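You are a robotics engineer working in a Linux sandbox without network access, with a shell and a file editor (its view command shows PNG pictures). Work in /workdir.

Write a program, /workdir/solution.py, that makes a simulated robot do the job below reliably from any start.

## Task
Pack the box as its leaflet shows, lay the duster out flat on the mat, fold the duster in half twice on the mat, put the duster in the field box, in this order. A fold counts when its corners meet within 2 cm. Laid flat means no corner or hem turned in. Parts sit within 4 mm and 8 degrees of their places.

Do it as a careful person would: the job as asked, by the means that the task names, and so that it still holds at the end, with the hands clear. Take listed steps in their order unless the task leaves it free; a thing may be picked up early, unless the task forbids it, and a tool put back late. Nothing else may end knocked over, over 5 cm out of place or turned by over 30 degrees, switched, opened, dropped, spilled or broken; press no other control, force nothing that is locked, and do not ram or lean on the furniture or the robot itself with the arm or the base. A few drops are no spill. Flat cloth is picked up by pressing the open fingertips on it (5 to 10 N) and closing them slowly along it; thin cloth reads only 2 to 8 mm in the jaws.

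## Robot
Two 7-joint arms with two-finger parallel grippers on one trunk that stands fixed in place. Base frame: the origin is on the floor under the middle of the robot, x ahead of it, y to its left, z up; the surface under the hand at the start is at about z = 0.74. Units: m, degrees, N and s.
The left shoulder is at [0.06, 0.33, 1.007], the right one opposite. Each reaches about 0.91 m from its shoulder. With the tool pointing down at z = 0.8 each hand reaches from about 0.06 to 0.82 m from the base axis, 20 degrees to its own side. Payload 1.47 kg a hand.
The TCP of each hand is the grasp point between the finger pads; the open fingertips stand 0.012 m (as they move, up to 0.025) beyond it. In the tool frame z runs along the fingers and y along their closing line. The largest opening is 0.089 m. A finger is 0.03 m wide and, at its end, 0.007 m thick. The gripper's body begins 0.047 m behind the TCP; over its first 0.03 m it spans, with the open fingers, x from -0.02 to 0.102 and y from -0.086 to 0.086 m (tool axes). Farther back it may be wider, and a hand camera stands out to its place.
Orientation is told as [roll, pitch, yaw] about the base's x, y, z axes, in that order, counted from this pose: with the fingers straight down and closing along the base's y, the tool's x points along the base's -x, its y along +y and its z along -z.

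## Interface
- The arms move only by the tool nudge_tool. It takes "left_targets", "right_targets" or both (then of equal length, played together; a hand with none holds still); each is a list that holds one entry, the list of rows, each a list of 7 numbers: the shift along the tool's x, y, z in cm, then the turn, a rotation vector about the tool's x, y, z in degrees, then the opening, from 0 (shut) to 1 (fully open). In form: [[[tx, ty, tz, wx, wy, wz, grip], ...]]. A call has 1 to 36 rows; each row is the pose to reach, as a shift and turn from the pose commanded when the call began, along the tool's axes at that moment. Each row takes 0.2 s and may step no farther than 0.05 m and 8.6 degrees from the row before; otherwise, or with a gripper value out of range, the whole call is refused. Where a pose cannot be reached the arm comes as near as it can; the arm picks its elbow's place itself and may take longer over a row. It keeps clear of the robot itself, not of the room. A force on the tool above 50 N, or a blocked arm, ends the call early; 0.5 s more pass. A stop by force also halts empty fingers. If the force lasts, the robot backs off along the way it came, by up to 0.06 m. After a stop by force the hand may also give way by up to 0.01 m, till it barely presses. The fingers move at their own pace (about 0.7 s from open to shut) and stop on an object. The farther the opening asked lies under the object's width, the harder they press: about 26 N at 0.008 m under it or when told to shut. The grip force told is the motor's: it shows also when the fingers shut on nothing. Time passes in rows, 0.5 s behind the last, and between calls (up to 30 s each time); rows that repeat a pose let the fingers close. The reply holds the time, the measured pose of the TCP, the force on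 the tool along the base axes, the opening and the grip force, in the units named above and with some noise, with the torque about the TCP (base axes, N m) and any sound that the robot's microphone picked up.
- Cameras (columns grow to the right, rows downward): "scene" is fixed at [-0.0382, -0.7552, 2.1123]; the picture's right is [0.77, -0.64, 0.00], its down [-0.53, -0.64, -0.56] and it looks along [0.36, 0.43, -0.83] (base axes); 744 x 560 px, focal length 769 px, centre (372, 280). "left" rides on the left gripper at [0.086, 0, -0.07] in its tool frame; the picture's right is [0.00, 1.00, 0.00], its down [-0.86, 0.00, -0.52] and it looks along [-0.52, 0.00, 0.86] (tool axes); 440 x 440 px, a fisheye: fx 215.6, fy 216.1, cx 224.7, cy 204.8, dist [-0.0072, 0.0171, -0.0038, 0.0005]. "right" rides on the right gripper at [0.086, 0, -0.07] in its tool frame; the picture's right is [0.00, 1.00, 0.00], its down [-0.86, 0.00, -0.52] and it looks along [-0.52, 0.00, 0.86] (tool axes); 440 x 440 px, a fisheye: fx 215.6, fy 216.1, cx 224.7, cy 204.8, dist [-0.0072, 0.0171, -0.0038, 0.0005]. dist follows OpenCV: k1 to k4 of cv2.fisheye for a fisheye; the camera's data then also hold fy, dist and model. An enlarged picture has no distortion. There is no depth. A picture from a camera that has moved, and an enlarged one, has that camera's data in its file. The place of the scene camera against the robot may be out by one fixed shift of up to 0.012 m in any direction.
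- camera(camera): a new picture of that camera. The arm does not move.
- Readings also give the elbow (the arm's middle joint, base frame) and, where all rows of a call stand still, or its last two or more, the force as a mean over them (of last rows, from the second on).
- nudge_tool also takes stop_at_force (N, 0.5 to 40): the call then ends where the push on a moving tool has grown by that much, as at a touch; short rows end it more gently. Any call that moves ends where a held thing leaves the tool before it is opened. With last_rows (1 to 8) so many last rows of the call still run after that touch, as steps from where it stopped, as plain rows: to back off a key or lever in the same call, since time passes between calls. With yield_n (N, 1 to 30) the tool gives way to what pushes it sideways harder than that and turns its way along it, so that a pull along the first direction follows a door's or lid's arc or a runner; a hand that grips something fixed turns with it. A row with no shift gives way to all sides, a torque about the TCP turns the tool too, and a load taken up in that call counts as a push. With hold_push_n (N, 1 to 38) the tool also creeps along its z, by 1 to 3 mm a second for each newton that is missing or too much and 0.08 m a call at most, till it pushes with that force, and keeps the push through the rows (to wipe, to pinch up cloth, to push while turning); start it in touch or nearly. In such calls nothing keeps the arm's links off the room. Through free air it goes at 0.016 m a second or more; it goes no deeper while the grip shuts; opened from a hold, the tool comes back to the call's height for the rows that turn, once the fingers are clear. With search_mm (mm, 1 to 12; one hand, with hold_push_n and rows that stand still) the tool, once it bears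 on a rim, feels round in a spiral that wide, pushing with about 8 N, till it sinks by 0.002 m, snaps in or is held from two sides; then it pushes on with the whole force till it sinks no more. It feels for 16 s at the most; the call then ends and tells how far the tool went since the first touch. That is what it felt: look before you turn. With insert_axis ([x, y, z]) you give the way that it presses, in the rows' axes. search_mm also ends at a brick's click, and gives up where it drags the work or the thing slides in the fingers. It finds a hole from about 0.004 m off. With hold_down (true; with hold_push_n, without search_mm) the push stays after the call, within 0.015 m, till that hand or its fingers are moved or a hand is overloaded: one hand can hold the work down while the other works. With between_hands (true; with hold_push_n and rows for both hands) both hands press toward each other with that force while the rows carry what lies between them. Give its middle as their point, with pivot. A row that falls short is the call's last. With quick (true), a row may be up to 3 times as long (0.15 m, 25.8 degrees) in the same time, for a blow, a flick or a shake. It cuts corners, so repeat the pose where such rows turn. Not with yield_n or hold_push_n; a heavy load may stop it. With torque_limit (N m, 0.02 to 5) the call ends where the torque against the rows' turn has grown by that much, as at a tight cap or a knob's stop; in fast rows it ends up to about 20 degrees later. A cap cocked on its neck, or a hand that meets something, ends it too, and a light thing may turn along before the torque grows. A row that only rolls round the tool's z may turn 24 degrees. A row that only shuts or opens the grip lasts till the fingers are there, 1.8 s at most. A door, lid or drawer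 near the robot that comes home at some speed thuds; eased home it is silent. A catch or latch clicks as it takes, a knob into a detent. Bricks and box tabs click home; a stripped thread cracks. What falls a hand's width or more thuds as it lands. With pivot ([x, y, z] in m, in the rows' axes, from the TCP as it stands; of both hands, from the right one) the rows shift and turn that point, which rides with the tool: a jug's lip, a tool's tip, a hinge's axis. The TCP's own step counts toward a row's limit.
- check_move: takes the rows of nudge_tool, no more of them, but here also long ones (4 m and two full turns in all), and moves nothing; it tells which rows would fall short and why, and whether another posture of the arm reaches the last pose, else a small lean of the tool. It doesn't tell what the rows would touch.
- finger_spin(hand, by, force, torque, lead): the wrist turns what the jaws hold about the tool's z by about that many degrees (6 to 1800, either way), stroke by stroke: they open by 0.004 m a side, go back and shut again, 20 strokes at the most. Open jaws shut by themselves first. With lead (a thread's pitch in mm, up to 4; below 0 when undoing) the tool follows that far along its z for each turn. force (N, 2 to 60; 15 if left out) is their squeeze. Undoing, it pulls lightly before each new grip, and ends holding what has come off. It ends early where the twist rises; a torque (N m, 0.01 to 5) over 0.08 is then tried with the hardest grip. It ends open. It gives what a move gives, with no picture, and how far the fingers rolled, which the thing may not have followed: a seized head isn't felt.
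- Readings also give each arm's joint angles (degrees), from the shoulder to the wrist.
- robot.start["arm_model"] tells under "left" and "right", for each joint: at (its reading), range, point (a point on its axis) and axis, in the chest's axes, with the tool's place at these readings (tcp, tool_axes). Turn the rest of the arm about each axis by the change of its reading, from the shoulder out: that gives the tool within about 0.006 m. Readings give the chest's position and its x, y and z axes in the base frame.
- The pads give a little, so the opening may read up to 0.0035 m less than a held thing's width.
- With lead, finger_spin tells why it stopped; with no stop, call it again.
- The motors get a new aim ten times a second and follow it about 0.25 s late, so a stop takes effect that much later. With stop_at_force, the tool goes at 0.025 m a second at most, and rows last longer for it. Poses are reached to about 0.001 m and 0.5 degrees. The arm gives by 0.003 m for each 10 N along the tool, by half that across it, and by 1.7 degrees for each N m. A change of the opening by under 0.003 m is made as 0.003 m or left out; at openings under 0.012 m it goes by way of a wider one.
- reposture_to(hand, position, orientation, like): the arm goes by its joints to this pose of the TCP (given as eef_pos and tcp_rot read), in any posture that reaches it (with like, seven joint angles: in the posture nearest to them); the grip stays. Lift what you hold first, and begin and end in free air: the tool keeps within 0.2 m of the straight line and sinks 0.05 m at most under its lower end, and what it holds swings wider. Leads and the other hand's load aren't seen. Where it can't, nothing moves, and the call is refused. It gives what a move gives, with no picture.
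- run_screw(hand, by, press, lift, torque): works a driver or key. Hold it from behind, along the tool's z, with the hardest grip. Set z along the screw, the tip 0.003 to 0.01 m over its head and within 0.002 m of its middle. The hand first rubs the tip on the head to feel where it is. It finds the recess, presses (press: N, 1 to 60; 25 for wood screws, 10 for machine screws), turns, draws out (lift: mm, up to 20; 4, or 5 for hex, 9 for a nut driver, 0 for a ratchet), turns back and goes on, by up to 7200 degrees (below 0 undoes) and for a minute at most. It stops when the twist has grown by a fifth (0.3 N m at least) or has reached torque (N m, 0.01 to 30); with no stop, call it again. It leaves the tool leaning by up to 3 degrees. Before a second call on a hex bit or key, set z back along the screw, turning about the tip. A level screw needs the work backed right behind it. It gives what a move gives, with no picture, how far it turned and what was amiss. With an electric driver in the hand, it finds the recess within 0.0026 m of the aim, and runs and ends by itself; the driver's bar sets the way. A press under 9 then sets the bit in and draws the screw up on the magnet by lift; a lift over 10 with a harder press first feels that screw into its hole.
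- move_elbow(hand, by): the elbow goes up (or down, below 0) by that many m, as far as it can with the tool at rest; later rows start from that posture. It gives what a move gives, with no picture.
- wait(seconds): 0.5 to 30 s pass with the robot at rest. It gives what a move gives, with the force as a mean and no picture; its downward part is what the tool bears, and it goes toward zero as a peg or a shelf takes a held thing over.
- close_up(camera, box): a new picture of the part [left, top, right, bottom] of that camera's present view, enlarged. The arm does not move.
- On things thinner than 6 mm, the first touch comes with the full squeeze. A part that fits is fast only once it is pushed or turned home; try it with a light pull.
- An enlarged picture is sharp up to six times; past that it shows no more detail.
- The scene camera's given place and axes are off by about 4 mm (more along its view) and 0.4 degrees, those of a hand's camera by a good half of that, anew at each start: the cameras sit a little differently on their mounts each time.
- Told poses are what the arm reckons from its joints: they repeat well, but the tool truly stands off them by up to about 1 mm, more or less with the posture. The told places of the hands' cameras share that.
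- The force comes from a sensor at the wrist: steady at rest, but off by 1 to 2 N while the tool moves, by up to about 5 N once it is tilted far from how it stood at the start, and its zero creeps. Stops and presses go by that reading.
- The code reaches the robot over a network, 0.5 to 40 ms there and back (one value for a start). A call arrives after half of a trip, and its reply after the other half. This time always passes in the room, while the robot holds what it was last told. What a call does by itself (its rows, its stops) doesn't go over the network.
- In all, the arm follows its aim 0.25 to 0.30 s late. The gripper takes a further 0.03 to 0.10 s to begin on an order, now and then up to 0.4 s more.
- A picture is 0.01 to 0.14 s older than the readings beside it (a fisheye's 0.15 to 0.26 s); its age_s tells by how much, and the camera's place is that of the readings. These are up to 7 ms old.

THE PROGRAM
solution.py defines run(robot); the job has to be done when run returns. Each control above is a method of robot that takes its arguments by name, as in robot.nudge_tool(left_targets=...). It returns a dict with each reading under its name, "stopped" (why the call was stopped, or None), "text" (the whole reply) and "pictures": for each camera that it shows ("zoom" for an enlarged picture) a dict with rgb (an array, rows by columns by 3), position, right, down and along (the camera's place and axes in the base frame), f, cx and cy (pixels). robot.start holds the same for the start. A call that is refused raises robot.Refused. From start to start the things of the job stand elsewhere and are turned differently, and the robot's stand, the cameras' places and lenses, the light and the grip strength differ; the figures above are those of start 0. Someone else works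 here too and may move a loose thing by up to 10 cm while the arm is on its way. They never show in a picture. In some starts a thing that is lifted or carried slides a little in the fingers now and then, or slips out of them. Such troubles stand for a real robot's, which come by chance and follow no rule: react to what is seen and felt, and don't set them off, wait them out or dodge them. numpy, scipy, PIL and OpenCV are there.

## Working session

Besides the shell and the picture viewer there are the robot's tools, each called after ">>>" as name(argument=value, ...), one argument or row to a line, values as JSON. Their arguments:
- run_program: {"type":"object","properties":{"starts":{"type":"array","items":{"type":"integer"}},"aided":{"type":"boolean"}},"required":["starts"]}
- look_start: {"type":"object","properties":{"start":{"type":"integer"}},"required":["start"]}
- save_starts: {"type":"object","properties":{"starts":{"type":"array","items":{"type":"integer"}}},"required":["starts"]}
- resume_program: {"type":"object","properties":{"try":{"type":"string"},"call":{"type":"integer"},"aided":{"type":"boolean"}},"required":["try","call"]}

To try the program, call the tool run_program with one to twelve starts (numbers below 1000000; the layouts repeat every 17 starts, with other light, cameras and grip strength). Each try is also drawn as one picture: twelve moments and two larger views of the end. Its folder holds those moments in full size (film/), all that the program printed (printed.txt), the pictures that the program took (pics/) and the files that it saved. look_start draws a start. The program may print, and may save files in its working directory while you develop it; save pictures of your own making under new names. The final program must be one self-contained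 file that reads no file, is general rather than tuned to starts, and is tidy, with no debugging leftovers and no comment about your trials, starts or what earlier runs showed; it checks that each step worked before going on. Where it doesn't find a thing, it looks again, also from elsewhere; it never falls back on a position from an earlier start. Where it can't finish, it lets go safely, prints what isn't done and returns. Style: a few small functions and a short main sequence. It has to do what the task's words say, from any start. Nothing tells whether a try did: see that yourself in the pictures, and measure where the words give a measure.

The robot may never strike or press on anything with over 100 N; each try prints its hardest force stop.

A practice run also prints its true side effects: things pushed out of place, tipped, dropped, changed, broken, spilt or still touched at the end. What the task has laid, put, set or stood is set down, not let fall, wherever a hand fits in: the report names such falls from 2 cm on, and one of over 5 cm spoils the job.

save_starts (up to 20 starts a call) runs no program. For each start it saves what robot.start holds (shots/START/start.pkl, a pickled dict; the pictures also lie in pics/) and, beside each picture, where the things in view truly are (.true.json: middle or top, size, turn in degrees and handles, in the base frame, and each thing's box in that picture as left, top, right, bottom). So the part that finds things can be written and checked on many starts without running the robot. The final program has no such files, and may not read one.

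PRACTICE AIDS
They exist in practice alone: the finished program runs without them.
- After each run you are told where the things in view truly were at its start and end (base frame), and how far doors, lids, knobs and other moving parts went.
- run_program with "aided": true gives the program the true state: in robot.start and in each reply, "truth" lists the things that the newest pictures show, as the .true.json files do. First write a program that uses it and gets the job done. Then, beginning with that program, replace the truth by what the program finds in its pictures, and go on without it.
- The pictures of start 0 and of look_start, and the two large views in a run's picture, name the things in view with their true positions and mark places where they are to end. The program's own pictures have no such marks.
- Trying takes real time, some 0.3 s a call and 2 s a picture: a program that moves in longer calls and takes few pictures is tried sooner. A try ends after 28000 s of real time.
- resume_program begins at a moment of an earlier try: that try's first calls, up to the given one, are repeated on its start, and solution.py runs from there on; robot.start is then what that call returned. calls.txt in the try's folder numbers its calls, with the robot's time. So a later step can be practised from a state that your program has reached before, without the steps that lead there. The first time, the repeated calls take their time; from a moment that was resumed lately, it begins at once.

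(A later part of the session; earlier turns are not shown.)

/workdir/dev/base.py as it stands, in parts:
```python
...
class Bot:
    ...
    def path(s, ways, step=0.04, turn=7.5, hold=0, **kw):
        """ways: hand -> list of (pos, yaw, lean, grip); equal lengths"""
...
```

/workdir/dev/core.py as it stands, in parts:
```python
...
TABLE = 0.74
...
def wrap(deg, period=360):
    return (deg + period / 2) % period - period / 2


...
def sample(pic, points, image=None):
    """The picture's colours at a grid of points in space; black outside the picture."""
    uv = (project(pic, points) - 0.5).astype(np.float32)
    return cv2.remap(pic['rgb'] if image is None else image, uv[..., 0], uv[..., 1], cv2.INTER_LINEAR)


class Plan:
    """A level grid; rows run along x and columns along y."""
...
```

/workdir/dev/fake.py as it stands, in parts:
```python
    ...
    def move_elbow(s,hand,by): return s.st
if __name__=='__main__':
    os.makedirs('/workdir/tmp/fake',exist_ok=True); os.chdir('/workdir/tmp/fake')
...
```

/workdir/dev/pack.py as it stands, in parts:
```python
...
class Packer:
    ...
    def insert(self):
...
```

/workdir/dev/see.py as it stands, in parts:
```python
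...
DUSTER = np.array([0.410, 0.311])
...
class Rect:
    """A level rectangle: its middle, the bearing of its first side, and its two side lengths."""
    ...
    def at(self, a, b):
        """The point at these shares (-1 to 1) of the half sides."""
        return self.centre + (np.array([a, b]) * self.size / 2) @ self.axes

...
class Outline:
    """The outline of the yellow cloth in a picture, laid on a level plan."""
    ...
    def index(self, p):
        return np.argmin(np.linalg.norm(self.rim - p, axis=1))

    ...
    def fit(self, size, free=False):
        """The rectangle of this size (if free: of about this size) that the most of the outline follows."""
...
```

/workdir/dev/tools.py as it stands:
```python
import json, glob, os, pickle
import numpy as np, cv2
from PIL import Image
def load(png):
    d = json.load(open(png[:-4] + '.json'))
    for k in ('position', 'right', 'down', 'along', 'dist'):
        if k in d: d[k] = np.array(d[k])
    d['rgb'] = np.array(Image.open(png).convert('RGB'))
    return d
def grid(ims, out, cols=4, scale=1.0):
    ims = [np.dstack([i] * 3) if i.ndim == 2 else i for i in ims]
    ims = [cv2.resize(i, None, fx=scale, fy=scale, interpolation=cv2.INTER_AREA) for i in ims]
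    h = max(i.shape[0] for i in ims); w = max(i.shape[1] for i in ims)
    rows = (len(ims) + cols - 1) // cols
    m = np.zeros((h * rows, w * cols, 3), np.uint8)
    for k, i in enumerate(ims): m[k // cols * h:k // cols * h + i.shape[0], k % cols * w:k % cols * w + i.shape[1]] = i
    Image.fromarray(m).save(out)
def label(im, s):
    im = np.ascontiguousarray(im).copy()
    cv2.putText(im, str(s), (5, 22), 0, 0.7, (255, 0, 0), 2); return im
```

```bash
cd /workdir/dev; sed -n 255,310p cloth.py
```

```text
            raise Trouble('the pinch does not take')
        return hand

    def trail(self, holder):
        """Hangs the duster from one hand, draws its lowest tip out on the mat and takes that with the other hand."""
        arms, picker, s = self.arms, OTHER[holder], SIDE[holder]
        top = np.array([0.46, self.mat[1] - 0.06 * s, 1.29])
        watch = pose([0.45, self.mat[1] - 0.36 * s, 1.04], 180 - 90 * s, (0, 28 * s), 1)
        self.carry({holder: [reaching(holder, (arms.pos(holder) + top) / 2, arms.now(holder)[3]), reaching(holder, top, 180)],
                    picker: [watch]}, [holder])
        length = self.hang_length(holder)
        note('hang', length)  # debug
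        a = [0.46, top[1], min(top[2], LOW + length + 0.03)]
        b = [0.46, self.mat[1] + (0.25 if s > 0 else -0.23), max(LOW + length - 0.15, 0.8)]
        view = self.viewpoint(picker, np.array([0.46, self.mat[1] - 0.14 * s]), 1.04)
        self.carry({holder: [reaching(holder, a, 180), reaching(holder, b, 180 + 90 * s * (length < 0.3))], picker: [watch, view]}, [holder], step=0.035)

        def find(_):
            arms.aim_camera({picker: view})
            o = self.look(picker, [0.46, self.mat[1] + 0.02 * s], (0.17, 0.19))
            end = o.rim[np.argmax(np.linalg.norm(o.rim - b[:2], axis=1) * (s * (o.rim[:, 1] - b[1]) < 0))]
            tip = next((t for t in o.tips() if dist(t[0], end) < 0.02), (end, bearing(b[:2] - end)))
            show('trail', draw(o, [tip[0]]))  # debug
            return tip[0], tip[1], 180
        self.take([picker], find)
        return length

    def third_corner(self):
        """With the cloth laid out double along its diagonal, the free corner of its upper layer."""
        held = self.arms.pos('left')[:2]
        self.arms.aim_camera({'right': self.viewpoint('right', np.array([0.45, self.y - 0.07]), 1.12)})
        o = self.look('right', [0.45, self.y], (0.22, 0.27))
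        tips = [t for t in o.tips() if t[0][0] > held[0] + 0.1 and 0.22 < dist(t[0], held) < 0.43][:2]
        show('W', draw(o, [t[0] for t in tips]))  # debug
        if not tips:
            raise Trouble('no third corner shows')
        tip = max(itertools.product(tips, tips), key=lambda pair: pair[0] is not pair[1] and o.seam(pair[0][0], pair[1][0]))[0]
        note('THIRD', round(dist(tip[0], held), 3), [round(o.seam(a[0], b[0]), 3) for a, b in itertools.permutations(tips, 2)])  # debug
        return tip[0], tip[1], 270

    def unfurl(self, holder):
        """Finds two opposite corners by hanging, then a third, and draws the duster out by the side between them."""
        arms = self.arms
        for enough in (0.475, 0.47, 0.445, 0):
            length = self.trail(holder)
            if length > enough:
                break
            self.carry({holder: [arms.but(holder, [*arms.pos(holder)[:2], LOW + 0.03], lean=(0, 0))]}, HANDS)
            self.release([holder])
            holder = OTHER[holder]
        yaws, (near, far) = dict.fromkeys(HANDS, 180), self.runway(0.29)
        self.lay(far, near, 0.24, self.stretch(far, 0.27, length - 0.06, yaws), yaws)
        self.release(['right'], 0.45)
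        self.take(['right'], lambda _: self.third_corner())
        span = dist(arms.pos('left')[:2], arms.pos('right')[:2])
        hang, yaws = 0.29 if span > 0.3 else 0.38, {'left': 225, 'right': 315}
```

```bash
cd /workdir/dev; cat core.py
```

```text
import itertools

import numpy as np
import cv2
from scipy import ndimage, optimize
from scipy.spatial.transform import Rotation as Rot

TABLE = 0.74
HANDS = ('left', 'right')
SIDE = {'left': 1, 'right': -1}
OTHER = {'left': 'right', 'right': 'left'}
SHOULDER = {'left': np.array([0.06, 0.33, 1.007]), 'right': np.array([0.06, -0.33, 1.007])}
FULL_OPEN = 0.0887
TOOL_DOWN = np.diag([-1.0, 1.0, -1.0])
LOW = TABLE + 0.024                 # height of the TCP with the shut fingertips on the table
UP = np.array([0, 0, 1, 0, 0, 0, 0.0])


class Trouble(Exception):
    """A step could not be done."""


def note(*words):
    pass


def unit(deg):
    return np.array([np.cos(np.radians(deg)), np.sin(np.radians(deg))])


def bearing(v):
    return float(np.degrees(np.arctan2(v[1], v[0])))


def wrap(deg, period=360):
    return (deg + period / 2) % period - period / 2


def dist(a, b):
    return float(np.linalg.norm(np.asarray(a) - np.asarray(b)))


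def square(centre, half, z=TABLE):
    return [[centre[0] + a * half[0], centre[1] + b * half[1], z] for a in (-1, 0, 1) for b in (-1, 0, 1)]


def retreat(opening):
    """How far the fingertips draw back as they open."""
    return 0.013 * opening ** 3


def orient(yaw, lean=(0, 0)):
    """Tool axes for a yaw and a lean (degrees, the level direction in which the fingers point)."""
    tilt = Rot.from_rotvec([lean[1], -lean[0], 0], degrees=True)
    return (tilt * Rot.from_euler('z', yaw, degrees=True)).as_matrix() @ TOOL_DOWN


def angles(axes):
    """The yaw and the lean of these tool axes."""
    z = axes[:, 2]
    lean = unit(bearing(z)) * np.degrees(np.arccos(np.clip(-z[2], -1, 1)))
    return -bearing((orient(0, lean).T @ axes)[:, 0]), lean


def azimuth(hand, p):
    return bearing(np.asarray(p[:2]) - SHOULDER[hand][:2])


def wrist_span(hand, p, lean=(0, 0)):
    """Distance from the shoulder to the wrist; the arm is straight at 0.649 m."""
    z = orient(0, lean)[:, 2]
    w = np.asarray(p) - 0.247 * z - SHOULDER[hand]
    return np.hypot(w @ z, np.linalg.norm(w - (w @ z) * z) - 0.076)


def pose(p, yaw, lean=(0, 0), grip=0.0):
    return np.array([*p, yaw, *lean, grip], float)


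def reaching(hand, p, yaw, grip=0.0):
    """A pose that leans as much as the arm needs: outward when far away, inward when high and close to the shoulder."""
    out = unit(azimuth(hand, p))
    far = next((a for a in range(0, 80, 2) if wrist_span(hand, p, out * a) < 0.63), 80)
    close = np.clip(200 * (0.38 - dist(p[:2], SHOULDER[hand][:2])), 0, 25) * np.clip((p[2] - 0.8) / 0.15, 0, 1)
    return pose(p, yaw, out * (far or -close), grip)


def wrist_turn(hand, p, yaw):
    """How far the last joint stands from its middle; it ends at about 170 degrees."""
    return abs(yaw - azimuth(hand, p) - 180)


def hull(q):
    """Level corners of the gripper's body and camera at a pose."""
    shape = np.array([[-0.025, 0.088], [0.03, 0.088], [0.105, 0.03], [0.105, -0.03], [0.03, -0.088], [-0.025, -0.088]])
    return q[:2] + shape @ [-unit(q[3]), unit(q[3] + 90)]


class Arms:
    """Moves the hands through poses [x, y, z, yaw, lean x, lean y, grip]; yaw counts whole turns of the wrist."""

    def __init__(self, robot):
        self.robot = robot
        self.state = robot.start
        self.grip = {h: min(1.0, self.width(h) / FULL_OPEN) for h in HANDS}

    def pos(self, hand):
        return np.array(self.state[hand + '_eef_pos'], float)

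    def axes(self, hand):
        return Rot.from_euler('xyz', self.state[hand + '_tcp_rot'], degrees=True).as_matrix() @ TOOL_DOWN

    def force(self, hand):
        return np.array(self.state[hand + '_force'], float)

    def width(self, hand):
        return self.state[hand + '_gripper_width']

    def now(self, hand):
        yaw, lean = angles(self.axes(hand))
        guess = azimuth(hand, self.pos(hand)) + 180 + SIDE[hand] * self.state[hand + '_joint angles'][6]
        return pose(self.pos(hand), guess + wrap(yaw - guess), lean, self.grip[hand])

    def but(self, hand, p=None, yaw=None, lean=None, grip=None):
        """The present pose with some of its parts changed."""
        q = self.now(hand)
        for part, value in ((slice(0, 3), p), (3, yaw), (slice(4, 6), lean), (6, grip)):
            if value is not None:
                q[part] = value
        return q

    def call(self, control, **arguments):
        try:
            return getattr(self.robot, control)(**arguments)
        except self.robot.Refused as refusal:
            raise Trouble(f'the robot refused a call ({refusal})') from refusal

    def send(self, rows, **options):
        for hand, poses in rows.items():
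            p, axes = self.pos(hand), self.axes(hand)
            options[hand + '_targets'] = [[
                np.r_[axes.T @ (q[:3] - p) * 100,
                      Rot.from_matrix(axes.T @ orient(q[3], q[4:6])).as_rotvec(degrees=True),
                      np.clip(q[6], 0, 1)].tolist() for q in poses]]
            self.grip[hand] = poses[-1][6]
        self.state = self.call('nudge_tool', **options)
        note('sent', self.state, len(poses))

    def lift_elbow(self, hand, slack=0.11):
        """Brings the elbow back up if it has swung aside, as it does bit by bit."""
        side = np.cross(self.pos(hand) - 0.247 * self.axes(hand)[:, 2] - SHOULDER[hand], UP[:3])
        if abs((self.state[hand + '_elbow'] - SHOULDER[hand]) @ side) > slack * np.linalg.norm(side):
            self.state = self.call('move_elbow', hand=hand, by=0.4)
            note('ELBOW', hand, self.state[hand + '_elbow'], self.state['time_s'])

    def move(self, ways, step=0.045, turn=8.0, **options):
        """Plays lists of waypoints, one list a hand, together. Tells whether all hands arrived."""
        if options.get('quick'):
            step, turn = 2 * step, 2.5 * turn
        for hand in ways:
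            if self.pos(hand)[2] > TABLE + 0.15:
                self.lift_elbow(hand)
        rows = {h: [self.now(h)] for h in ways}
        for k in range(max(len(w) for w in ways.values())):
            legs = {h: (rows[h][-1], w[min(k, len(w) - 1)]) for h, w in ways.items()}
            n = max(max(dist(a[:3], b[:3]) / step, np.linalg.norm(a[3:6] - b[3:6]) / turn * 1.05, 1) for a, b in legs.values())
            n = int(np.ceil(n))
            for h, (a, b) in legs.items():
                rows[h] += [a + (b - a) * i / n for i in range(1, n + 1)]
        rows = {h: r[1:] for h, r in rows.items()}
        while True:
            n = min(next((i for i, q in enumerate(r[:36]) if np.linalg.norm(q[3:6] - self.now(h)[3:6]) > 165), 36)
                    for h, r in rows.items())
            part = {h: r[:n] for h, r in rows.items()}
            rows = {h: r[n:] for h, r in rows.items()}
            self.send(part, **options)
            if self.state['stopped'] or any(dist(self.pos(h), r[-1][:3]) > 0.012 for h, r in part.items()):
                note('short', {h: (self.now(h), r[-1]) for h, r in part.items()})
                return False
            if not any(rows.values()):
                return True

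    def aim_camera(self, poses):
        """Goes quickly to these poses and rests there, since a picture is older than the readings."""
        return self.move({h: [q] * 3 for h, q in poses.items()}, quick=True)

    def picture(self, camera):
        reply = self.call('camera', camera=camera)
        note('picture', reply)
        return reply['pictures'][camera]

    def zoom(self, camera, points):
        """An enlarged picture that just holds these points."""
        cam = lens(self, camera)
        uv = project(cam, np.asarray(points, float))
        size = np.array(cam['rgb'].shape[1::-1])
        lo, hi = np.clip(uv.min(0), 0, size - 20), np.clip(uv.max(0), 20, size)
        reply = self.call('close_up', camera=camera, box=[int(v) for v in (*lo, *np.maximum(hi, lo + 19))])
        note('picture', reply)
        return reply['pictures']['zoom']


def lens(arms, camera):
    """The camera's data at the present pose, good enough to aim an enlargement."""
    cam = dict(arms.robot.start['pictures'][camera])
    if camera != 'scene':
        axes = arms.axes(camera)
        cam.update(position=arms.pos(camera) + axes @ [0.086, 0, -0.07], right=axes[:, 1],
                   down=axes @ [-0.855, 0, -0.518], along=axes @ [-0.518, 0, 0.855])
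    return cam


def project(pic, points):
    d = np.asarray(points, float) - pic['position']
    x, y, z = d @ pic['right'], d @ pic['down'], d @ pic['along']
    if pic.get('model') == 'fisheye':
        r = np.hypot(x, y) + 1e-12
        t = np.arctan2(r, z)
        scale = t * np.polyval([*pic['dist'][::-1], 1], t * t) / r
    else:
        scale = 1 / np.maximum(z, 1e-3)
    return np.stack([pic['cx'] + pic['f'] * scale * x, pic['cy'] + pic.get('fy', pic['f']) * scale * y], -1)


def sample(pic, points, image=None):
    """The picture's colours at a grid of points in space; black outside the picture."""
    uv = (project(pic, points) - 0.5).astype(np.float32)
    return cv2.remap(pic['rgb'] if image is None else image, uv[..., 0], uv[..., 1], cv2.INTER_LINEAR)


class Plan:
    """A level grid; rows run along x and columns along y."""

    def __init__(self, centre, half, z=TABLE, res=0.001):
        self.res, self.origin = res, np.asarray(centre[:2]) - half
        n = np.round(2 * np.broadcast_to(half, 2) / res).astype(int)
        x, y = np.meshgrid(*(self.origin[i] + res * np.arange(n[i]) for i in (0, 1)), indexing='ij')
        self.points = np.dstack([x, y, np.full_like(x, z)])

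    def xy(self, pixels):
        """Base coordinates of (column, row) pixels."""
        return self.origin + self.res * np.asarray(pixels, float)[..., ::-1]
```

```bash
cd /workdir/dev; cat see.py; cat cv.py; cat pk2.py; cat rel.py; cat cu.py
```

```text
# ---------------------------------------------------------------- seeing the duster

DUSTER = np.array([0.410, 0.311])


def yellowness(rgb):
    r, g, b = cv2.split(cv2.GaussianBlur(rgb.astype(np.float32), (0, 0), 0.8))
    return np.where(g > 0.6 * r, (np.minimum(r, g) - b) / (r + g + b + 15), 0).astype(np.float32)


def largest(mask):
    labels, n = ndimage.label(mask)
    return ndimage.binary_fill_holes(labels == 1 + np.argmax(np.bincount(labels.ravel())[1:])) if n else mask


class Rect:
    """A level rectangle: its middle, the bearing of its first side, and its two side lengths."""

    def __init__(self, x, y, angle, length, width):
        self.centre, self.angle, self.size = np.array([x, y]), angle, np.array([length, width])
        self.axes = np.array([unit(angle), unit(angle + 90)])

    def at(self, a, b):
        """The point at these shares (-1 to 1) of the half sides."""
        return self.centre + (np.array([a, b]) * self.size / 2) @ self.axes

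    def outside(self, points):
        """How far the points lie outside the rim; negative inside."""
        return (abs((points - self.centre) @ self.axes.T) - self.size / 2).max(-1)

    def corners(self):
        return np.array([self.at(a, b) for a, b in ((1, 1), (-1, 1), (-1, -1), (1, -1))])


class Outline:
    """The outline of the yellow cloth in a picture, laid on a level plan."""

    def __init__(self, pic, plan, allowed=True):
        self.image = sample(pic, plan.points)
        self.plan = plan
        rough = largest(ndimage.binary_opening((sample(pic, plan.points, yellowness(pic['rgb'])) > 0.13) & allowed, iterations=2))
        if rough.sum() * plan.res ** 2 < 0.003:
            raise Trouble('the duster is not in sight')
        tint = self.image.astype(np.float32) @ np.float32([0.5, 0.5, -1])
        core = ndimage.binary_erosion(rough, iterations=7)
        level = cv2.GaussianBlur(tint * core, (0, 0), 10) / (cv2.GaussianBlur(np.float32(core), (0, 0), 10) + 1e-6)
        self.mask = largest(core | rough & (tint > 0.5 * level))
        self.area = self.mask.sum() * plan.res ** 2
        self.centre = plan.xy(np.argwhere(self.mask).mean(0)[::-1])
        raw = max(cv2.findContours(self.mask.astype(np.uint8), cv2.RETR_EXTERNAL, cv2.CHAIN_APPROX_NONE)[0], key=len)
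        raw = ndimage.gaussian_filter1d(plan.xy(raw[:, 0]), 1.5, axis=0, mode='wrap')
        arc = np.r_[0, np.cumsum(np.linalg.norm(np.diff(raw, axis=0), axis=1))]
        self.rim = np.stack([np.interp(np.arange(0, arc[-1], 0.001), arc, raw[:, i]) for i in (0, 1)], 1)
        if cv2.contourArea(np.float32(self.rim), oriented=True) < 0:
            self.rim = self.rim[::-1]

    def index(self, p):
        return np.argmin(np.linalg.norm(self.rim - p, axis=1))

    def nearest(self, p):
        return self.rim[self.index(p)]

    def stretch(self, p, q):
        """The rim from p counterclockwise to q."""
        i, j = self.index(p), self.index(q)
        return np.roll(self.rim, -i, 0)[:(j - i) % len(self.rim) + 1]

    def tips(self, span=30, widest=135):
        """Convex bends of the outline as (point, inward bearing, angle), sharpest first."""
        ahead, behind = (np.roll(self.rim, -k, 0) - self.rim for k in (span, -span))
        first = np.degrees(np.arctan2(ahead[:, 1], ahead[:, 0]))
        angle = (np.degrees(np.arctan2(behind[:, 1], behind[:, 0])) - first) % 360
        peaks = np.flatnonzero((angle == ndimage.minimum_filter1d(angle, span + 1, mode='wrap')) & (angle < widest))
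        return [(self.rim[i], first[i] + angle[i] / 2, angle[i]) for i in sorted(peaks, key=lambda i: angle[i])]

    def sides(self):
        """Pairs of tips that may end a side of the cloth, as (flaw, first tip, second tip, full length), counterclockwise."""
        for (p, _, a), (q, _, b) in itertools.permutations(self.tips(widest=150), 2):
            bow = (self.stretch(p, q) - p) @ unit(bearing(q - p) - 90)
            if 0.24 < dist(p, q) < 0.44 and bow.max() < 0.06:
                length = DUSTER[int(dist(p, q) < 0.335)]
                yield abs(dist(p, q) - length) + 0.5 * bow.max() - 0.3 * bow.min() + 0.0006 * (abs(a - 92) + abs(b - 92)), p, q, length

    def seam(self, tip, other):
        """How clearly the edge from a tip to the notch before another tip goes on across the cloth, as an upper layer's does."""
        between = min(self.stretch(tip, other), self.stretch(other, tip), key=len)
        notch = between[np.argmax(abs((between - tip) @ unit(bearing(other - tip) + 90)))]
        light = cv2.GaussianBlur(np.log(self.image[..., 0] + 10.0), (0, 0), 1)
        s, t = (v[..., None] for v in np.meshgrid(np.arange(0.012, 0.07, 0.001), np.arange(-0.008, 0.008, 0.001)))
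        cells = [(notch + s * unit(way) + t * unit(way + 90) - self.plan.origin) / self.plan.res for way in bearing(notch - tip) + np.arange(-15, 16, 3)]
        profiles = np.median(ndimage.map_coordinates(light, np.moveaxis(cells, -1, 0), order=1), axis=2)
        return abs(profiles[:, 3:] - profiles[:, :-3]).max()

    def fit(self, size, free=False):
        """The rectangle of this size (if free: of about this size) that the most of the outline follows."""
        rim, trials = self.rim[::4], []
        for angle in range(0, 180, 2):
            axes = np.array([unit(angle), unit(angle + 90)])
            lo, hi = np.percentile(rim @ axes.T, [4, 96], axis=0) + [size / 2, -size / 2]
            trials += [[*(np.array([a, b]) @ axes), angle, *size] for a in (lo[0], hi[0]) for b in (lo[1], hi[1])]
        start = min(trials, key=lambda t: abs(np.clip(Rect(*t).outside(rim), -0.015, 0.04)).mean())
        n = 5 if free else 3
        best = optimize.least_squares(lambda v: Rect(*v, *start[n:]).outside(rim), start[:n], loss='cauchy',
                                      f_scale=0.003, x_scale=[1, 1, 200, 1, 1][:n]).x
        return Rect(*best, *start[n:])

    def corner_gaps(self, rect):
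        return np.array([dist(c, self.nearest(c)) for c in rect.corners()])

    def bias(self, rect):
        """How much longer the first diagonal is than the second; the two limp corners of the cloth draw in."""
        a, b, c, d = (self.rim[np.argmax(self.rim @ unit(rect.angle + turn))] for turn in (45, 135, 225, 315))
        return dist(a, c) - dist(b, d)
import sys,pickle,glob
sys.path.insert(0,'/workdir/dev')
exec(open('/workdir/dev/core.py').read()); exec(open('/workdir/dev/see.py').read())
from tools import *
run=sys.argv[1]; ims=[]
for s in sys.argv[2].split(','):
    K=[k for k in pickle.load(open(f'/workdir/runs/{run}_start{s}/data.pkl','rb')) if k['name']=='corner']
    for k in K[:3]:
        T=[t for t in k['things'] if t['name']=='duster'][0]
        C=np.array(T['own_corners']); A=np.array([unit(k['along']),unit(k['along']+90)]); c=C[:,:2].mean(0)
        u,v=np.meshgrid(np.arange(0.03,-0.07,-0.0003),np.arange(0.07,-0.03,-0.0003),indexing='ij')
        P=np.dstack([c[0]+u*A[0,0]+v*A[1,0],c[1]+u*A[0,1]+v*A[1,1],0*u+TABLE+0.008])
        im=np.ascontiguousarray(np.uint8(np.clip(sample(k['pic'],P)*1.3,0,255)))
        for p in C:
            o=np.array(k['pic']['position']); q=o+(p-o)*(TABLE+0.008-o[2])/(p[2]-o[2]); w=(q[:2]-c)@A.T
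            cv2.circle(im,(int((0.07-w[1])/0.0003),int((0.03-w[0])/0.0003)),3,(255,0,0) if p[2]==C[:,2].max() else (0,0,255),-1)
        ims.append(label(im,f'{s} {k["time"]:.0f}'))
grid(ims,'/workdir/tmp/m.png',6,float(sys.argv[3]))
import sys,pickle,glob
sys.path.insert(0,'/workdir/dev')
exec(open('/workdir/dev/core.py').read()); exec(open('/workdir/dev/see.py').read())
from tools import *
run=sys.argv[1]; ims=[]
for s in sys.argv[2].split(','):
    K=[k for k in pickle.load(open(f'/workdir/runs/{run}_start{s}/data.pkl','rb')) if k['name']=='measure']
    for k in [K[int(i)] for i in sys.argv[4].split(',')]:
        T=[t for t in k['things'] if t['name']=='duster'][0]
        C=np.array(T['own_corners']); c=np.array(T['centre'][:2]); h=0.23 if T['lies_open']>0.4 else 0.135
        plan=Plan(c,(h,h),TABLE+0.008,h/250)
        im=sample(k['pic'],plan.points).astype(np.float32)
        m=im[...,0][im[...,0]>im[...,2]*1.5]; lo,hi=np.percentile(m,[1,99.9]); g=np.clip((im[...,0]-lo*0.7)/(hi-lo*0.7),0,1)*255
        im=np.ascontiguousarray(np.dstack([g]*3).astype(np.uint8))
        for p in C[np.argsort(C[:,2])]:
            o=np.array(k['pic']['position']); q=o+(p-o)*(TABLE+0.008-o[2])/(p[2]-o[2])
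            cv2.circle(im,tuple(int(v) for v in ((q[:2]-plan.origin)/plan.res)[::-1]),3,(255,0,0) if p[2]==C[:,2].max() else (0,0,255),-1)
        ims.append(label(np.ascontiguousarray(im[::-1,::-1]),f'{s} {k["time"]:.0f}'))
grid(ims,'/workdir/tmp/m.png',int(sys.argv[5]),float(sys.argv[3]))
import sys,glob,ast,numpy as np
# corners relative to BI, named by where they lay in the strip
for run in sys.argv[1:]:
  for d in sorted(glob.glob(f'/workdir/runs/{run}_start*'),key=lambda d:int(d.split('start')[-1])):
    print(d.split('/')[-1]); order=None
    for l in open(d+'/log.txt'):
        if l.startswith(('NUDGE','VARIANT','INBOX','TROUBLE')): print('   ',l.strip()[:100])
        if not l.startswith('TRACE'): continue
        name=l.split()[1]; C=np.array(ast.literal_eval(l[l.index('[['):l.index(' hands')]))
        if name=='flat':
            top=set(np.argsort(C[:,1])[:2]); continue
        if name in('pinch1','hang1','pinch2'): continue
        if name=='strip':
            if 'top' not in dir() or order is None and not any(k.startswith('TRACE flat') for k in open(d+'/log.txt')):
                top={'1':{0,3},'7':{1,2}}[d.split('start')[-1]]
            key=lambda up,plus:[i for i in range(4) if (i in top)==up and (C[i,0]>0)==plus][0]
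            order=[key(True,False),key(False,False),key(False,True),key(True,True)]
            S=C[order]; print('    strip  BO-BI',(S[0]-S[1]).tolist(),'TO-TI',(S[3]-S[2]).tolist(),order); continue
        if order is None: continue
        S=C[order]; R=S-[*S[1,:2],0]
        D=np.linalg.norm(S[:,None]-S,axis=2).max(); Dxy=np.linalg.norm(S[:,None,:2]-S[:,:2],axis=2).max()
        print(f'    {name:12s} BO {str(R[0].tolist()):16s} TI {str(R[2].tolist()):16s} TO {str(R[3].tolist()):16s} BIz {S[1,2]:2d} xy {Dxy:.0f} 3d {D:.0f}')
import sys,re,ast,glob,numpy as np
for run in sys.argv[1:]:
  for d in sorted(glob.glob(f'/workdir/runs/{run}_start*')):
    out=[]; last=None;T=None; third=False
    for l in open(d+'/log.txt'):
        m=re.search(r'sim ([\d.]+)\].* l (\[.*?\]) .*? w ([\d.]+) .* r (\[.*?\]) .*? w ([\d.]+) ',l)
        if m: last={'left':np.array(ast.literal_eval(m[2])),'right':np.array(ast.literal_eval(m[4]))}
        if 'TRUTH' in l: T=np.array(ast.literal_eval(l[l.index('[['):l.index(']]')+2]))
        if l.startswith('THIRD'): third=True
        if l.startswith('TRACE flat'): out.append('| F1'); break
        if l.startswith('widths {') and T is not None:
            W=ast.literal_eval(l[7:]); s=''
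            for h,w in W.items():
                D=np.linalg.norm(T[:,:2]-last[h][:2],axis=1); i=D.argmin()
                if w>0.0016: s+=('T' if third else 'c')+(str(i) if D[i]<0.055 else '-')
            if s: out.append(s); third=False
        if l.startswith('REPORT') and float(l.split('share ')[1].split()[0])>0.75:
            import cv2
            a=cv2.contourArea(np.float32(T[:,:2]),oriented=True)
            out.append(l.split()[1][0]+('+' if a>0 else '-')+str(((T[:,2]-0.74)*1000).round().astype(int).tolist()).replace(' ',''))
        if l.startswith('REPORT') and float(l.split('share ')[1].split()[0])<0.5: out=[]
    print(d.split('/')[-1][-11:],' '.join(out))
```

```bash
cd /workdir; python3 dev/rel.py 088 089 | grep -v -E "down|lifted|carried|VARIANT|NUDGE|hang2" | cut -c1-130
```

```text
088_start35
    strip  BO-BI [-7, -4, 11] TO-TI [-6, -3, 3] [2, 3, 0, 1]
    fold         BO [-3, 0, 1]       TI [3, -4, 9]       TO [11, 21, 11]     BIz  7 xy 26 3d 27
    fold         BO [-4, 0, 1]       TI [3, -3, 8]       TO [11, 17, 12]     BIz  6 xy 23 3d 25
    INBOX 0.224 -0.001
    stowed       BO [-4, -5, 7]      TI [3, 0, 18]       TO [1, 30, 20]      BIz 15 xy 35 3d 38
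088_start36
    TROUBLE the hand was stopped on its way [('cell c', [0.378, -0.056, 0.778], 0)]
    TROUBLE the hand was stopped on its way [('cell c', [0.363, -0.233, 0.77], 90)]
    TROUBLE the hand was stopped on its way [('cell c', [0.361, -0.003, 0.764], 90)]
    strip  BO-BI [-8, -3, 2] TO-TI [-6, -5, -3] [2, 3, 0, 1]
    fold         BO [-13, -2, 1]     TI [-3, -8, 12]     TO [-8, -1, 11]     BIz  3 xy 13 3d 16
    fold         BO [-12, -2, 1]     TI [-2, -9, 11]     TO [-8, -15, 9]     BIz  2 xy 17 3d 18
    INBOX 0.25 -0.0129
    stowed       BO [-15, -11, 7]    TI [0, -1, 20]      TO [-8, -7, 16]     BIz 11 xy 19 3d 22
088_start39
    TROUBLE the duster slipped
    TROUBLE a hand was stopped on its way
    TROUBLE the duster does not lie flat
088_start40
    TROUBLE a hand was stopped on its way
    TROUBLE the duster does not lie flat
088_start41
    strip  BO-BI [-12, -1, 11] TO-TI [-11, -2, 2] [2, 3, 0, 1]
    fold         BO [-7, -4, 1]      TI [3, -8, 8]       TO [-11, -7, 9]     BIz  5 xy 14 3d 14
    fold         BO [-7, -5, 1]      TI [4, -9, 8]       TO [-10, -15, 8]    BIz  5 xy 18 3d 18
    INBOX 0.248 -0.007
    stowed       BO [-9, -9, 7]      TI [8, 7, 12]       TO [-8, 14, 14]     BIz 16 xy 23 3d 24
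088_start42
    strip  BO-BI [-6, -4, 4] TO-TI [-4, -2, 1] [2, 3, 0, 1]
    fold         BO [-5, -4, 2]      TI [3, -9, 9]       TO [-9, -13, 8]     BIz  1 xy 16 3d 17
    fold         BO [-5, -5, 2]      TI [2, -10, 9]      TO [-10, -15, 8]    BIz  1 xy 18 3d 19
    INBOX 0.25 -0.003
    stowed       BO [-8, -9, 8]      TI [1, -2, 16]      TO [-5, 0, 16]      BIz  7 xy 12 3d 14
088_start43
    strip  BO-BI [-5, 3, 0] TO-TI [-8, 0, 10] [2, 3, 0, 1]
    fold         BO [-10, -7, 3]     TI [5, -7, 5]       TO [-12, -13, 15]   BIz  2 xy 18 3d 22
    fold         BO [-9, -6, 2]      TI [4, -7, 5]       TO [-10, -17, 14]   BIz  1 xy 20 3d 24
    INBOX 0.243 -0.0091
    stowed       BO [-8, -6, 10]     TI [2, 2, 17]       TO [-6, 3, 23]      BIz 13 xy 13 3d 16
088_start44
    TROUBLE the hand was stopped on its way [('flight', [0.477, -0.274, 0.801], 0), ('flight', [0.628, -
    TROUBLE the duster does not lie flat
088_start47
    TROUBLE the place is out of reach
    TROUBLE the duster does not lie flat
088_start49
    strip  BO-BI [-3, -5, 3] TO-TI [-6, 1, 17] [0, 1, 2, 3]
    fold         BO [-3, 9, 1]       TI [11, -4, 1]      TO [10, 14, 20]     BIz  1 xy 19 3d 26
    fold         BO [-4, 9, 1]       TI [14, -10, 1]     TO [6, -12, 19]     BIz  1 xy 26 3d 29
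    INBOX 0.242 -0.0113
    stowed       BO [-8, -2, 7]      TI [4, 0, 8]        TO [-4, 4, 29]      BIz  7 xy 12 3d 23
088_start50
    TROUBLE the hand was stopped on its way [('flight', [0.554, -0.421, 0.796], 3), ('flight', [0.62, -0
    strip  BO-BI [3, -1, 12] TO-TI [-4, 1, 2] [0, 1, 2, 3]
    fold         BO [-19, -3, 1]     TI [-1, -12, 3]     TO [-3, 6, 6]       BIz  1 xy 20 3d 20
    fold         BO [-20, -1, 1]     TI [-1, -11, 2]     TO [-7, -13, 10]    BIz  1 xy 21 3d 21
    INBOX 0.242 -0.001
    stowed       BO [-8, 2, 7]       TI [1, -4, 13]      TO [-17, -7, 16]    BIz  9 xy 18 3d 20
089_start52
    strip  BO-BI [-2, -1, 3] TO-TI [-7, 1, 8] [0, 1, 2, 3]
    fold         BO [-5, 12, 1]      TI [5, 14, 8]       TO [5, 25, 18]      BIz  1 xy 25 3d 31
    nudged       BO [-3, 14, 1]      TI [6, 15, 10]      TO [6, 26, 22]      BIz  1 xy 27 3d 34
    nudged       BO [-2, 14, 1]      TI [7, 13, 11]      TO [6, 22, 21]      BIz  1 xy 23 3d 30
    fold         BO [-5, 12, 1]      TI [4, 14, 11]      TO [1, 23, 21]      BIz  1 xy 23 3d 30
    INBOX 0.239 0.0371
    stowed       BO [-67, -120, 18]  TI [1, -55, 14]     TO [-81, -107, 31]  BIz 15 xy 137 3d 137
    TROUBLE the duster does not lie folded in the box
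089_start53
    strip  BO-BI [-3, -1, 5] TO-TI [-11, 4, 16] [0, 1, 2, 3]
    fold         BO [-8, 1, 1]       TI [-1, -10, 1]     TO [-4, 15, 21]     BIz  3 xy 25 3d 32
    nudged       BO [-7, 2, 1]       TI [-2, -10, 1]     TO [-4, 14, 21]     BIz  3 xy 24 3d 31
    nudged       BO [-5, 4, 1]       TI [-1, -8, 1]      TO [-2, 15, 21]     BIz  3 xy 23 3d 30
    fold         BO [-6, 2, 1]       TI [0, -9, 1]       TO [-5, 14, 21]     BIz  3 xy 24 3d 31
    INBOX 0.244 -0.0108
    stowed       BO [-8, -2, 9]      TI [4, 4, 10]       TO [-9, 20, 27]     BIz  9 xy 22 3d 28
089_start54
    strip  BO-BI [-2, -2, 3] TO-TI [-4, 1, 11] [0, 1, 2, 3]
    fold         BO [-11, -5, 1]     TI [2, -8, 7]       TO [-5, -4, 19]     BIz  1 xy 13 3d 19
    nudged       BO [-10, -6, 1]     TI [2, -8, 7]       TO [-6, -4, 19]     BIz  1 xy 12 3d 19
    nudged       BO [-11, -7, 1]     TI [3, -9, 7]       TO [-6, -4, 18]     BIz  1 xy 14 3d 18
    fold         BO [-11, -6, 1]     TI [3, -9, 7]       TO [-6, -4, 18]     BIz  1 xy 14 3d 18
    INBOX 0.248 -0.0051
    stowed       BO [-8, -5, 7]      TI [3, -2, 15]      TO [-4, 2, 25]      BIz  7 xy 11 3d 20
089_start55
    strip  BO-BI [-19, -18, 14] TO-TI [-3, -7, 8] [2, 3, 0, 1]
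    fold         BO [17, -12, 1]     TI [11, -22, 2]     TO [14, -20, 8]     BIz  5 xy 25 3d 25
    fold         BO [16, -12, 1]     TI [11, -22, 2]     TO [14, -20, 8]     BIz  5 xy 25 3d 25
    INBOX 0.249 0.0009
    stowed       BO [11, -14, 7]     TI [12, -7, 13]     TO [-12, -28, 10]   BIz 15 xy 32 3d 32
089_start56
    TROUBLE the place is out of reach
089_start57
    TROUBLE the duster does not lie flat
089_start58
    strip  BO-BI [-9, -1, 15] TO-TI [-6, -3, 11] [2, 3, 0, 1]
    fold         BO [-3, 1, 1]       TI [2, -8, 11]      TO [6, 11, 17]      BIz  7 xy 19 3d 21
    nudged       BO [-3, 1, 1]       TI [1, -9, 10]      TO [6, 9, 17]       BIz  6 xy 19 3d 20
    nudged       BO [-3, 0, 1]       TI [1, -10, 10]     TO [6, 7, 16]       BIz  6 xy 18 3d 19
    fold         BO [-3, 0, 1]       TI [3, -9, 10]      TO [5, 8, 16]       BIz  6 xy 17 3d 19
    INBOX 0.239 -0.0107
    stowed       BO [-6, -5, 7]      TI [1, -4, 15]      TO [1, 14, 23]      BIz 12 xy 20 3d 26
089_start59
    strip  BO-BI [-14, -15, 2] TO-TI [-1, 0, 6] [0, 1, 2, 3]
    fold         BO [12, -12, 1]     TI [18, -11, 12]    TO [21, 4, 14]      BIz  4 xy 21 3d 24
    nudged       BO [11, -13, 1]     TI [17, -12, 12]    TO [20, 1, 14]      BIz  4 xy 21 3d 22
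    nudged       BO [10, -13, 1]     TI [16, -13, 12]    TO [19, -2, 15]     BIz  4 xy 21 3d 22
    fold         BO [11, -12, 1]     TI [18, -11, 12]    TO [19, 1, 15]      BIz  4 xy 21 3d 23
    INBOX 0.243 -0.0079
    stowed       BO [12, -16, 7]     TI [20, -5, 22]     TO [-9, -12, 21]    BIz 11 xy 30 3d 30
089_start60
    strip  BO-BI [6, -8, 3] TO-TI [6, 31, 5] [2, 3, 0, 1]
    fold         BO [-22, -13, 1]    TI [-28, -36, 1]    TO [-9, 9, 9]       BIz  3 xy 49 3d 49
    nudged       BO [-23, -10, 1]    TI [-34, -31, 1]    TO [-8, 8, 9]       BIz  2 xy 47 3d 48
    nudged       BO [-24, -7, 1]     TI [-35, -28, 1]    TO [-8, 8, 9]       BIz  2 xy 45 3d 46
    fold         BO [-21, -13, 1]    TI [-27, -36, 1]    TO [-10, 5, 9]      BIz  2 xy 45 3d 45
    INBOX 0.298 0.0369
    TROUBLE the duster does not lie folded in the box
089_start61
    strip  BO-BI [0, 0, 11] TO-TI [-7, 2, 20] [0, 1, 2, 3]
    fold         BO [-10, -8, 1]     TI [-1, 39, 6]      TO [-16, 34, 26]    BIz  6 xy 48 3d 49
    nudged       BO [-11, -6, 1]     TI [4, 39, 6]       TO [-12, 35, 25]    BIz  5 xy 47 3d 48
    nudged       BO [-13, -5, 1]     TI [4, 39, 6]       TO [-12, 35, 25]    BIz  5 xy 47 3d 47
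    fold         BO [-11, -6, 1]     TI [0, 39, 6]       TO [-16, 33, 25]    BIz  5 xy 46 3d 47
    INBOX 0.269 -0.0029
    stowed       BO [-12, -5, 7]     TI [-22, 20, 11]    TO [-34, 22, 31]    BIz 12 xy 40 3d 45
089_start62
    TROUBLE the place is out of reach
    TROUBLE the place is out of reach
    TROUBLE the duster does not lie flat
089_start64
    strip  BO-BI [-1, 1, 8] TO-TI [-2, -2, 1] [0, 1, 2, 3]
    fold         BO [-7, 7, 1]       TI [5, 4, 7]        TO [0, 16, 7]       BIz  1 xy 16 3d 17
    nudged       BO [-9, 6, 1]       TI [3, 3, 7]        TO [0, 13, 7]       BIz  1 xy 13 3d 14
    nudged       BO [-8, 8, 1]       TI [3, 4, 6]        TO [-1, 12, 7]      BIz  1 xy 12 3d 13
    fold         BO [-8, 7, 1]       TI [2, 4, 6]        TO [-2, 12, 7]      BIz  1 xy 12 3d 14
    INBOX 0.242 -0.0091
    stowed       BO [-8, 2, 7]       TI [4, 2, 12]       TO [-3, 6, 14]      BIz  7 xy 12 3d 13
```

```bash
cd /workdir; cat > dev/ed.py <<'EOF'
import sys,pickle,glob,ast
sys.path.insert(0,'/workdir/dev')
exec(open('/workdir/dev/core.py').read()); exec(open('/workdir/dev/see.py').read())
from tools import *
def order_of(d):
    order=None
    for l in open(d+'/log.txt'):
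        if not l.startswith('TRACE'): continue
        name=l.split()[1]; C=np.array(ast.literal_eval(l[l.index('[['):l.index(' hands')]))
        if name=='flat': top=set(np.argsort(C[:,1])[:2])
        if name=='strip':
            key=lambda up,plus:[i for i in range(4) if (i in top)==up and (C[i,0]>0)==plus][0]
            order=[key(True,False),key(False,False),key(False,True),key(True,True)]
    return order
def cases(runs):
    for run in runs:
        for d in sorted(glob.glob(f'/workdir/runs/{run}_start*')):
            try: K=pickle.load(open(d+'/data.pkl','rb'))
            except Exception: continue
            order=order_of(d)
            if order is None: continue
            for k in K:
                if k['name'] not in('measure','corner'): continue
                T=[t for t in k['things'] if t['name']=='duster']
                if not T: continue
                C=np.array(T[0]['own_corners'])[order]
                if np.ptp(C[:,:2],axis=0).max()>0.08: continue
                yield d.split('/')[-1],k,C
if __name__=='__main__':
    ims=[]
    for name,k,C in cases(sys.argv[1].split(',')):
        if k['name']!='measure' or k['pic']['position'][1]>C[0,1]+0.08: continue
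        o=Outline(k['pic'],Plan(C[:,:2].mean(0)+[-0.08,0.06],(0.17,0.17),TABLE+0.004))
        r=o.fit(DUSTER*0.51,free=True); r=Rect(*r.centre,wrap(r.angle,180),*r.size)
        u,v=np.meshgrid(np.arange(0.015,-0.125,-0.0005),np.arange(0.06,-0.012,-0.0005),indexing='ij')
        c=r.at(1,-1); A=r.axes
        P=np.dstack([c[0]+u*A[0,0]+v*A[1,0],c[1]+u*A[0,1]+v*A[1,1],0*u+TABLE+0.006])
        g=sample(k['pic'],P).astype(np.float32)[...,0]; m=np.median(g)
        im=np.uint8(np.clip((g/m-0.55)/0.65,0,1)*255); im=np.ascontiguousarray(np.dstack([im]*3))
        for p,col in zip(C,((0,0,255),(0,255,255),(0,255,0),(255,0,0))):
            w=(p[:2]-c)@A.T
            cv2.circle(im,(int((0.06-w[1])/0.0005),int((0.015-w[0])/0.0005)),3,col,-1)
        ims.append(label(im,name[-2:]+f' {k["time"]:.0f}'))
    grid(ims,'/workdir/tmp/m.png',int(sys.argv[2]),float(sys.argv[3]))
EOF
python3 dev/ed.py 088,089 10 1.1
```

```text
(no output)
```

View /workdir/tmp/m.png

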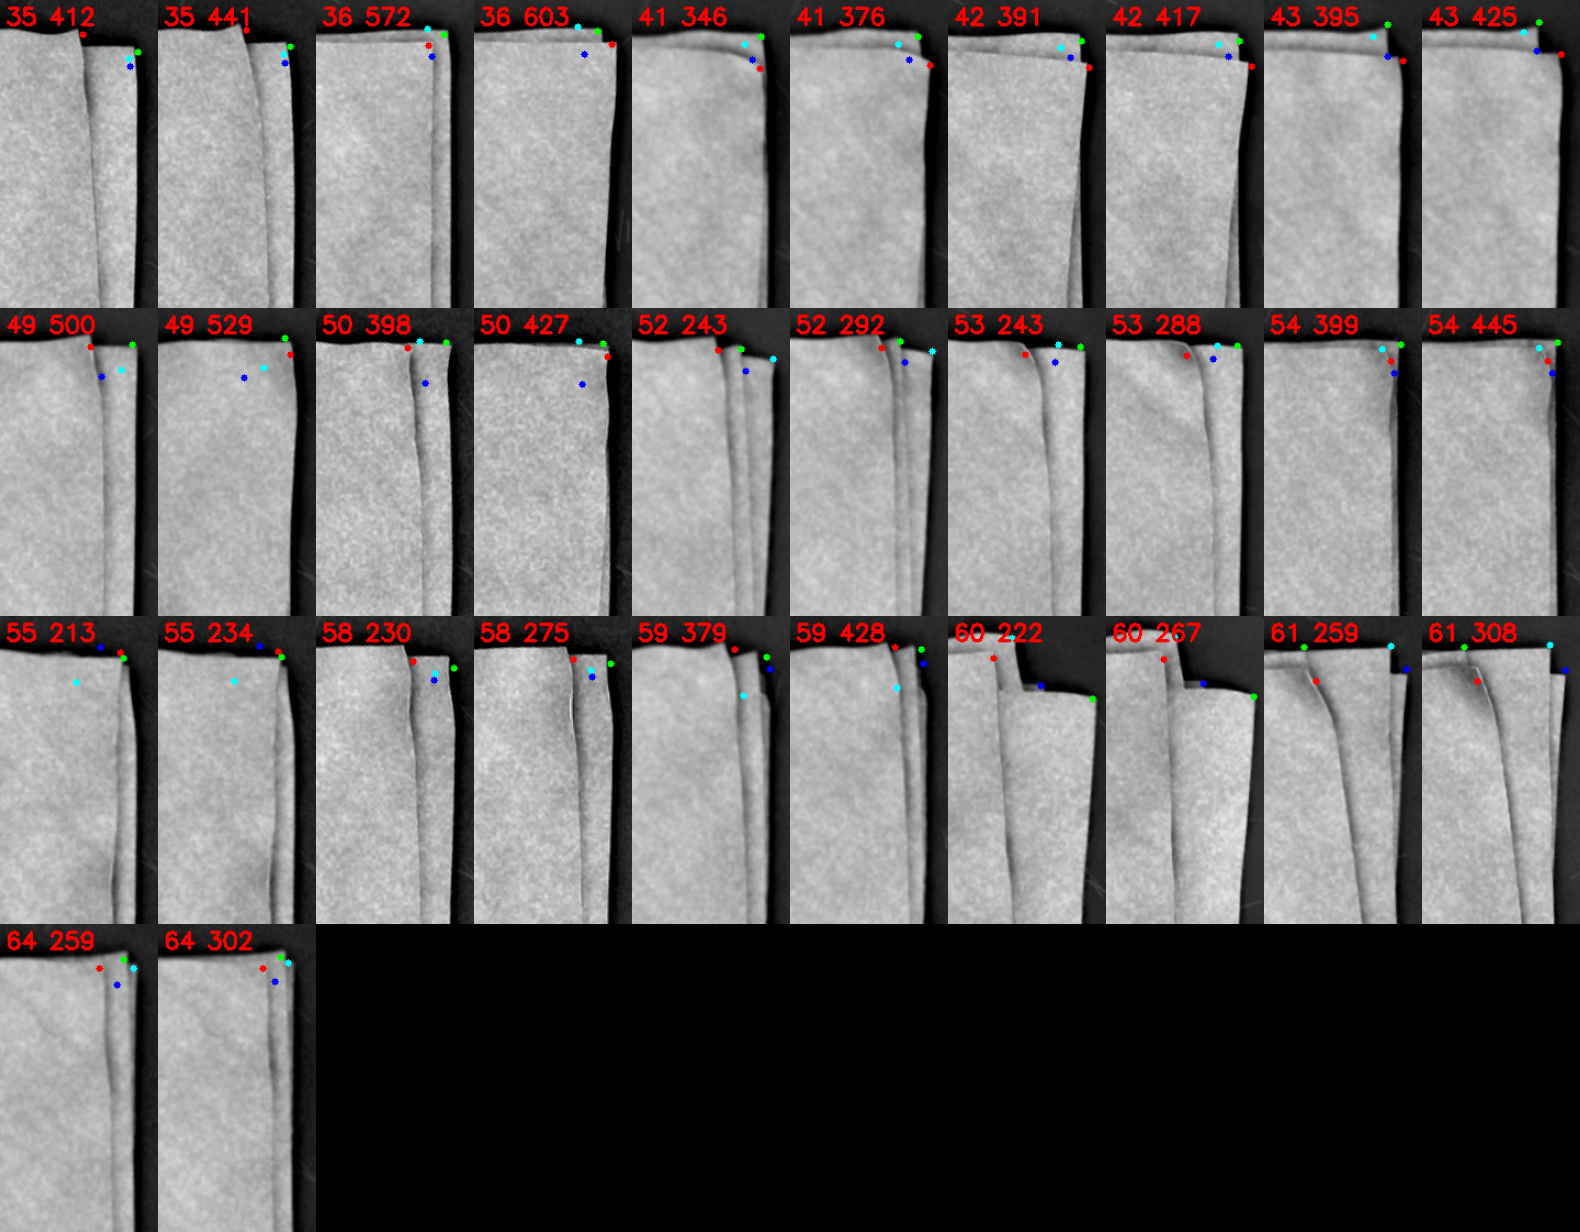

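```bash
cd /workdir; python3 dev/cu.py 088 089 | cut -c1-330; grep -h "^REPORT" runs/089_start55/log.txt runs/089_start59/log.txt | cut -c1-150
```

```text
088_start35 c0 c2 c0 T3 u-[1,3,8,19] c1c2 r-[5,4,7,21] i-[2,8,6,17] c0c3 r-[4,10,7,15] i-[3,7,5,15] | F1
088_start36 c0 c2 c0 T3 u-[11,1,7,19] i-[1,1,6,16] | F1
088_start39 c1 c0 c2 T1 u-[1,8,2,16]
088_start40 c0 c3 c0 c2 T3 u-[12,2,1,9] c2c3 r-[18,2,1,9] i-[17,2,1,8] c1 c0 r-[2,1,1,12] i-[1,1,1,7] c2c3 r+[1,9,4,1] i+[1,6,3,1] | F1
088_start41 c0 c2 c0 T3 u-[9,2,8,16] c1c2 r-[1,2,11,16] i-[1,1,8,16] | F1
088_start42 c0 c2 c0 c2 T3 u-[24,1,8,2] i-[1,1,3,7] | F1
088_start43 c2 c0 c2 T3 u-[1,7,1,18] c1c2 r-[1,10,2,19] i-[1,8,1,18] | F1
088_start44 c0 c2 c0 c- c- T3 c- c2 c1 c3 c1 c3 T2
088_start47 c0 c- c0 c2 T3 u-[18,1,9,18] c2c3 r-[1,1,6,15] i-[1,1,4,9] c1c0 r-[1,1,5,6] i-[1,1,5,2] c2c3 r+[10,17,2,19] i+[10,14,1,21] | F1
088_start49 c0 c- c0 c2 c0 T3 u-[3,1,1,18] c2c3 r-[11,1,3,20] i-[5,1,2,16] c2c3 r-[9,1,9,20] i-[5,1,2,16] | F1
088_start50 c0 c2 c1 c3 T0 u-[9,4,1,5] c2c3 r-[8,12,10,1] i-[7,13,5,1] | F1
089_start52 c0 c2 c0 T3 u-[15,1,1,14] c2c3 r-[6,1,1,19] i-[3,1,1,16] | F1
089_start53 c0 c2 c0 T3 u-[8,1,10,15] c2c3 r-[15,1,14,9] i-[5,1,5,16] | F1
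089_start54 c0 c3 c1 c- T0 c2c3 r-[5,14,1,1] c2c3 r-[5,14,4,8] c1c0 r+[12,18,11,1] i+[1,2,8,1] c2c3 r-[3,15,14,12] i-[2,10,3,11] | F1
089_start55 c3 c2 c1 c2 T3 u-[9,1,9,16] | F1
089_start56 c1 c2 c0 c2 T3 u-[20,1,2,12] c2c3 r-[1,1,1,12] i-[1,1,1,13] | F1
089_start57 c- c3 c1 c3 T0 u-[3,15,1,1] c2c3 r-[5,14,3,1] i-[2,9,1,1] c1c0 r-[1,3,1,1] i-[1,-10,1,1]
089_start58 c0 c2 c0 T3 u-[8,10,6,15] c1c2 r-[4,11,13,15] i-[4,9,8,15] | F1
089_start59 c0 c2 c0 c2 T3 u-[10,1,1,17] c-c2 r-[13,1,1,18] c-c2 r-[9,1,1,19] c2c3 r+[1,1,18,5] i+[1,1,8,5] c1c0 r-[8,15,1,7] i-[1,15,1,7] | F1
089_start60 c2 c0 c2 T3 u-[11,3,9,7] i-[1,3,8,7] | F1
089_start61 c0 c- c0 c2 T3 u-[1,2,7,20] c2c3 r-[21,2,7,19] i-[13,2,8,17] | F1
089_start62 c0 c2 c0 c2 T3 u-[16,1,8,1] i-[13,1,5,4] c2c3 r-[13,1,10,5] i-[10,1,6,8] c1c0 r-[12,7,7,8] i-[13,6,7,8] c2c3 r+[1,5,2,8] f+[1,5,1,8] f+[1,5,-8,8]
089_start64 c0 c- c0 c- T3 u-[38,1,1,1] c2c3 r-[17,1,1,1] i-[12,1,1,2] | F1
REPORT None 8 s share 0.176 off 99 bias -71 gaps [5, 106, 252, 347] true [112, 133, 246, 338] 0.18 0.802
REPORT unfurled 127 s share 0.986 off 6 bias 6 gaps [6, 1, 5, 4] true [-1, 1, -1, 0] 0.97 0.756
REPORT None 8 s share 0.179 off 135 bias -91 gaps [154, 320, 12, 216] true [166, 327, 2, 218] 0.17 0.835
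REPORT unfurled 132 s share 0.874 off 68 bias 63 gaps [91, 4, 32, 7] true [99, 0, 55, 11] 0.86 0.764
REPORT redrawn 160 s share 0.839 off 81 bias 65 gaps [96, 5, 36, 9] true [115, -2, 29, 11] 0.83 0.771
REPORT redrawn 188 s share 0.783 off 98 bias 60 gaps [118, 9, 57, 10] true [142, 1, 55, 11] 0.78 0.773
REPORT redrawn 219 s share 0.987 off 13 bias -5 gaps [17, 2, 9, 2] true [11, -4, 9, 1] 0.96 0.76
REPORT ironed 244 s share 1.012 off 3 bias -6 gaps [5, 1, 2, 2] true [-3, -1, -2, -2] 0.98 0.748
REPORT redrawn 275 s share 0.961 off 7 bias 11 gaps [3, 3, 7, 4] true [-4, -1, 20, 3] 0.95 0.756
REPORT ironed 300 s share 1.002 off 7 bias 2 gaps [2, 2, 7, 8] true [-6, -2, 6, 5] 1.0 0.755
```

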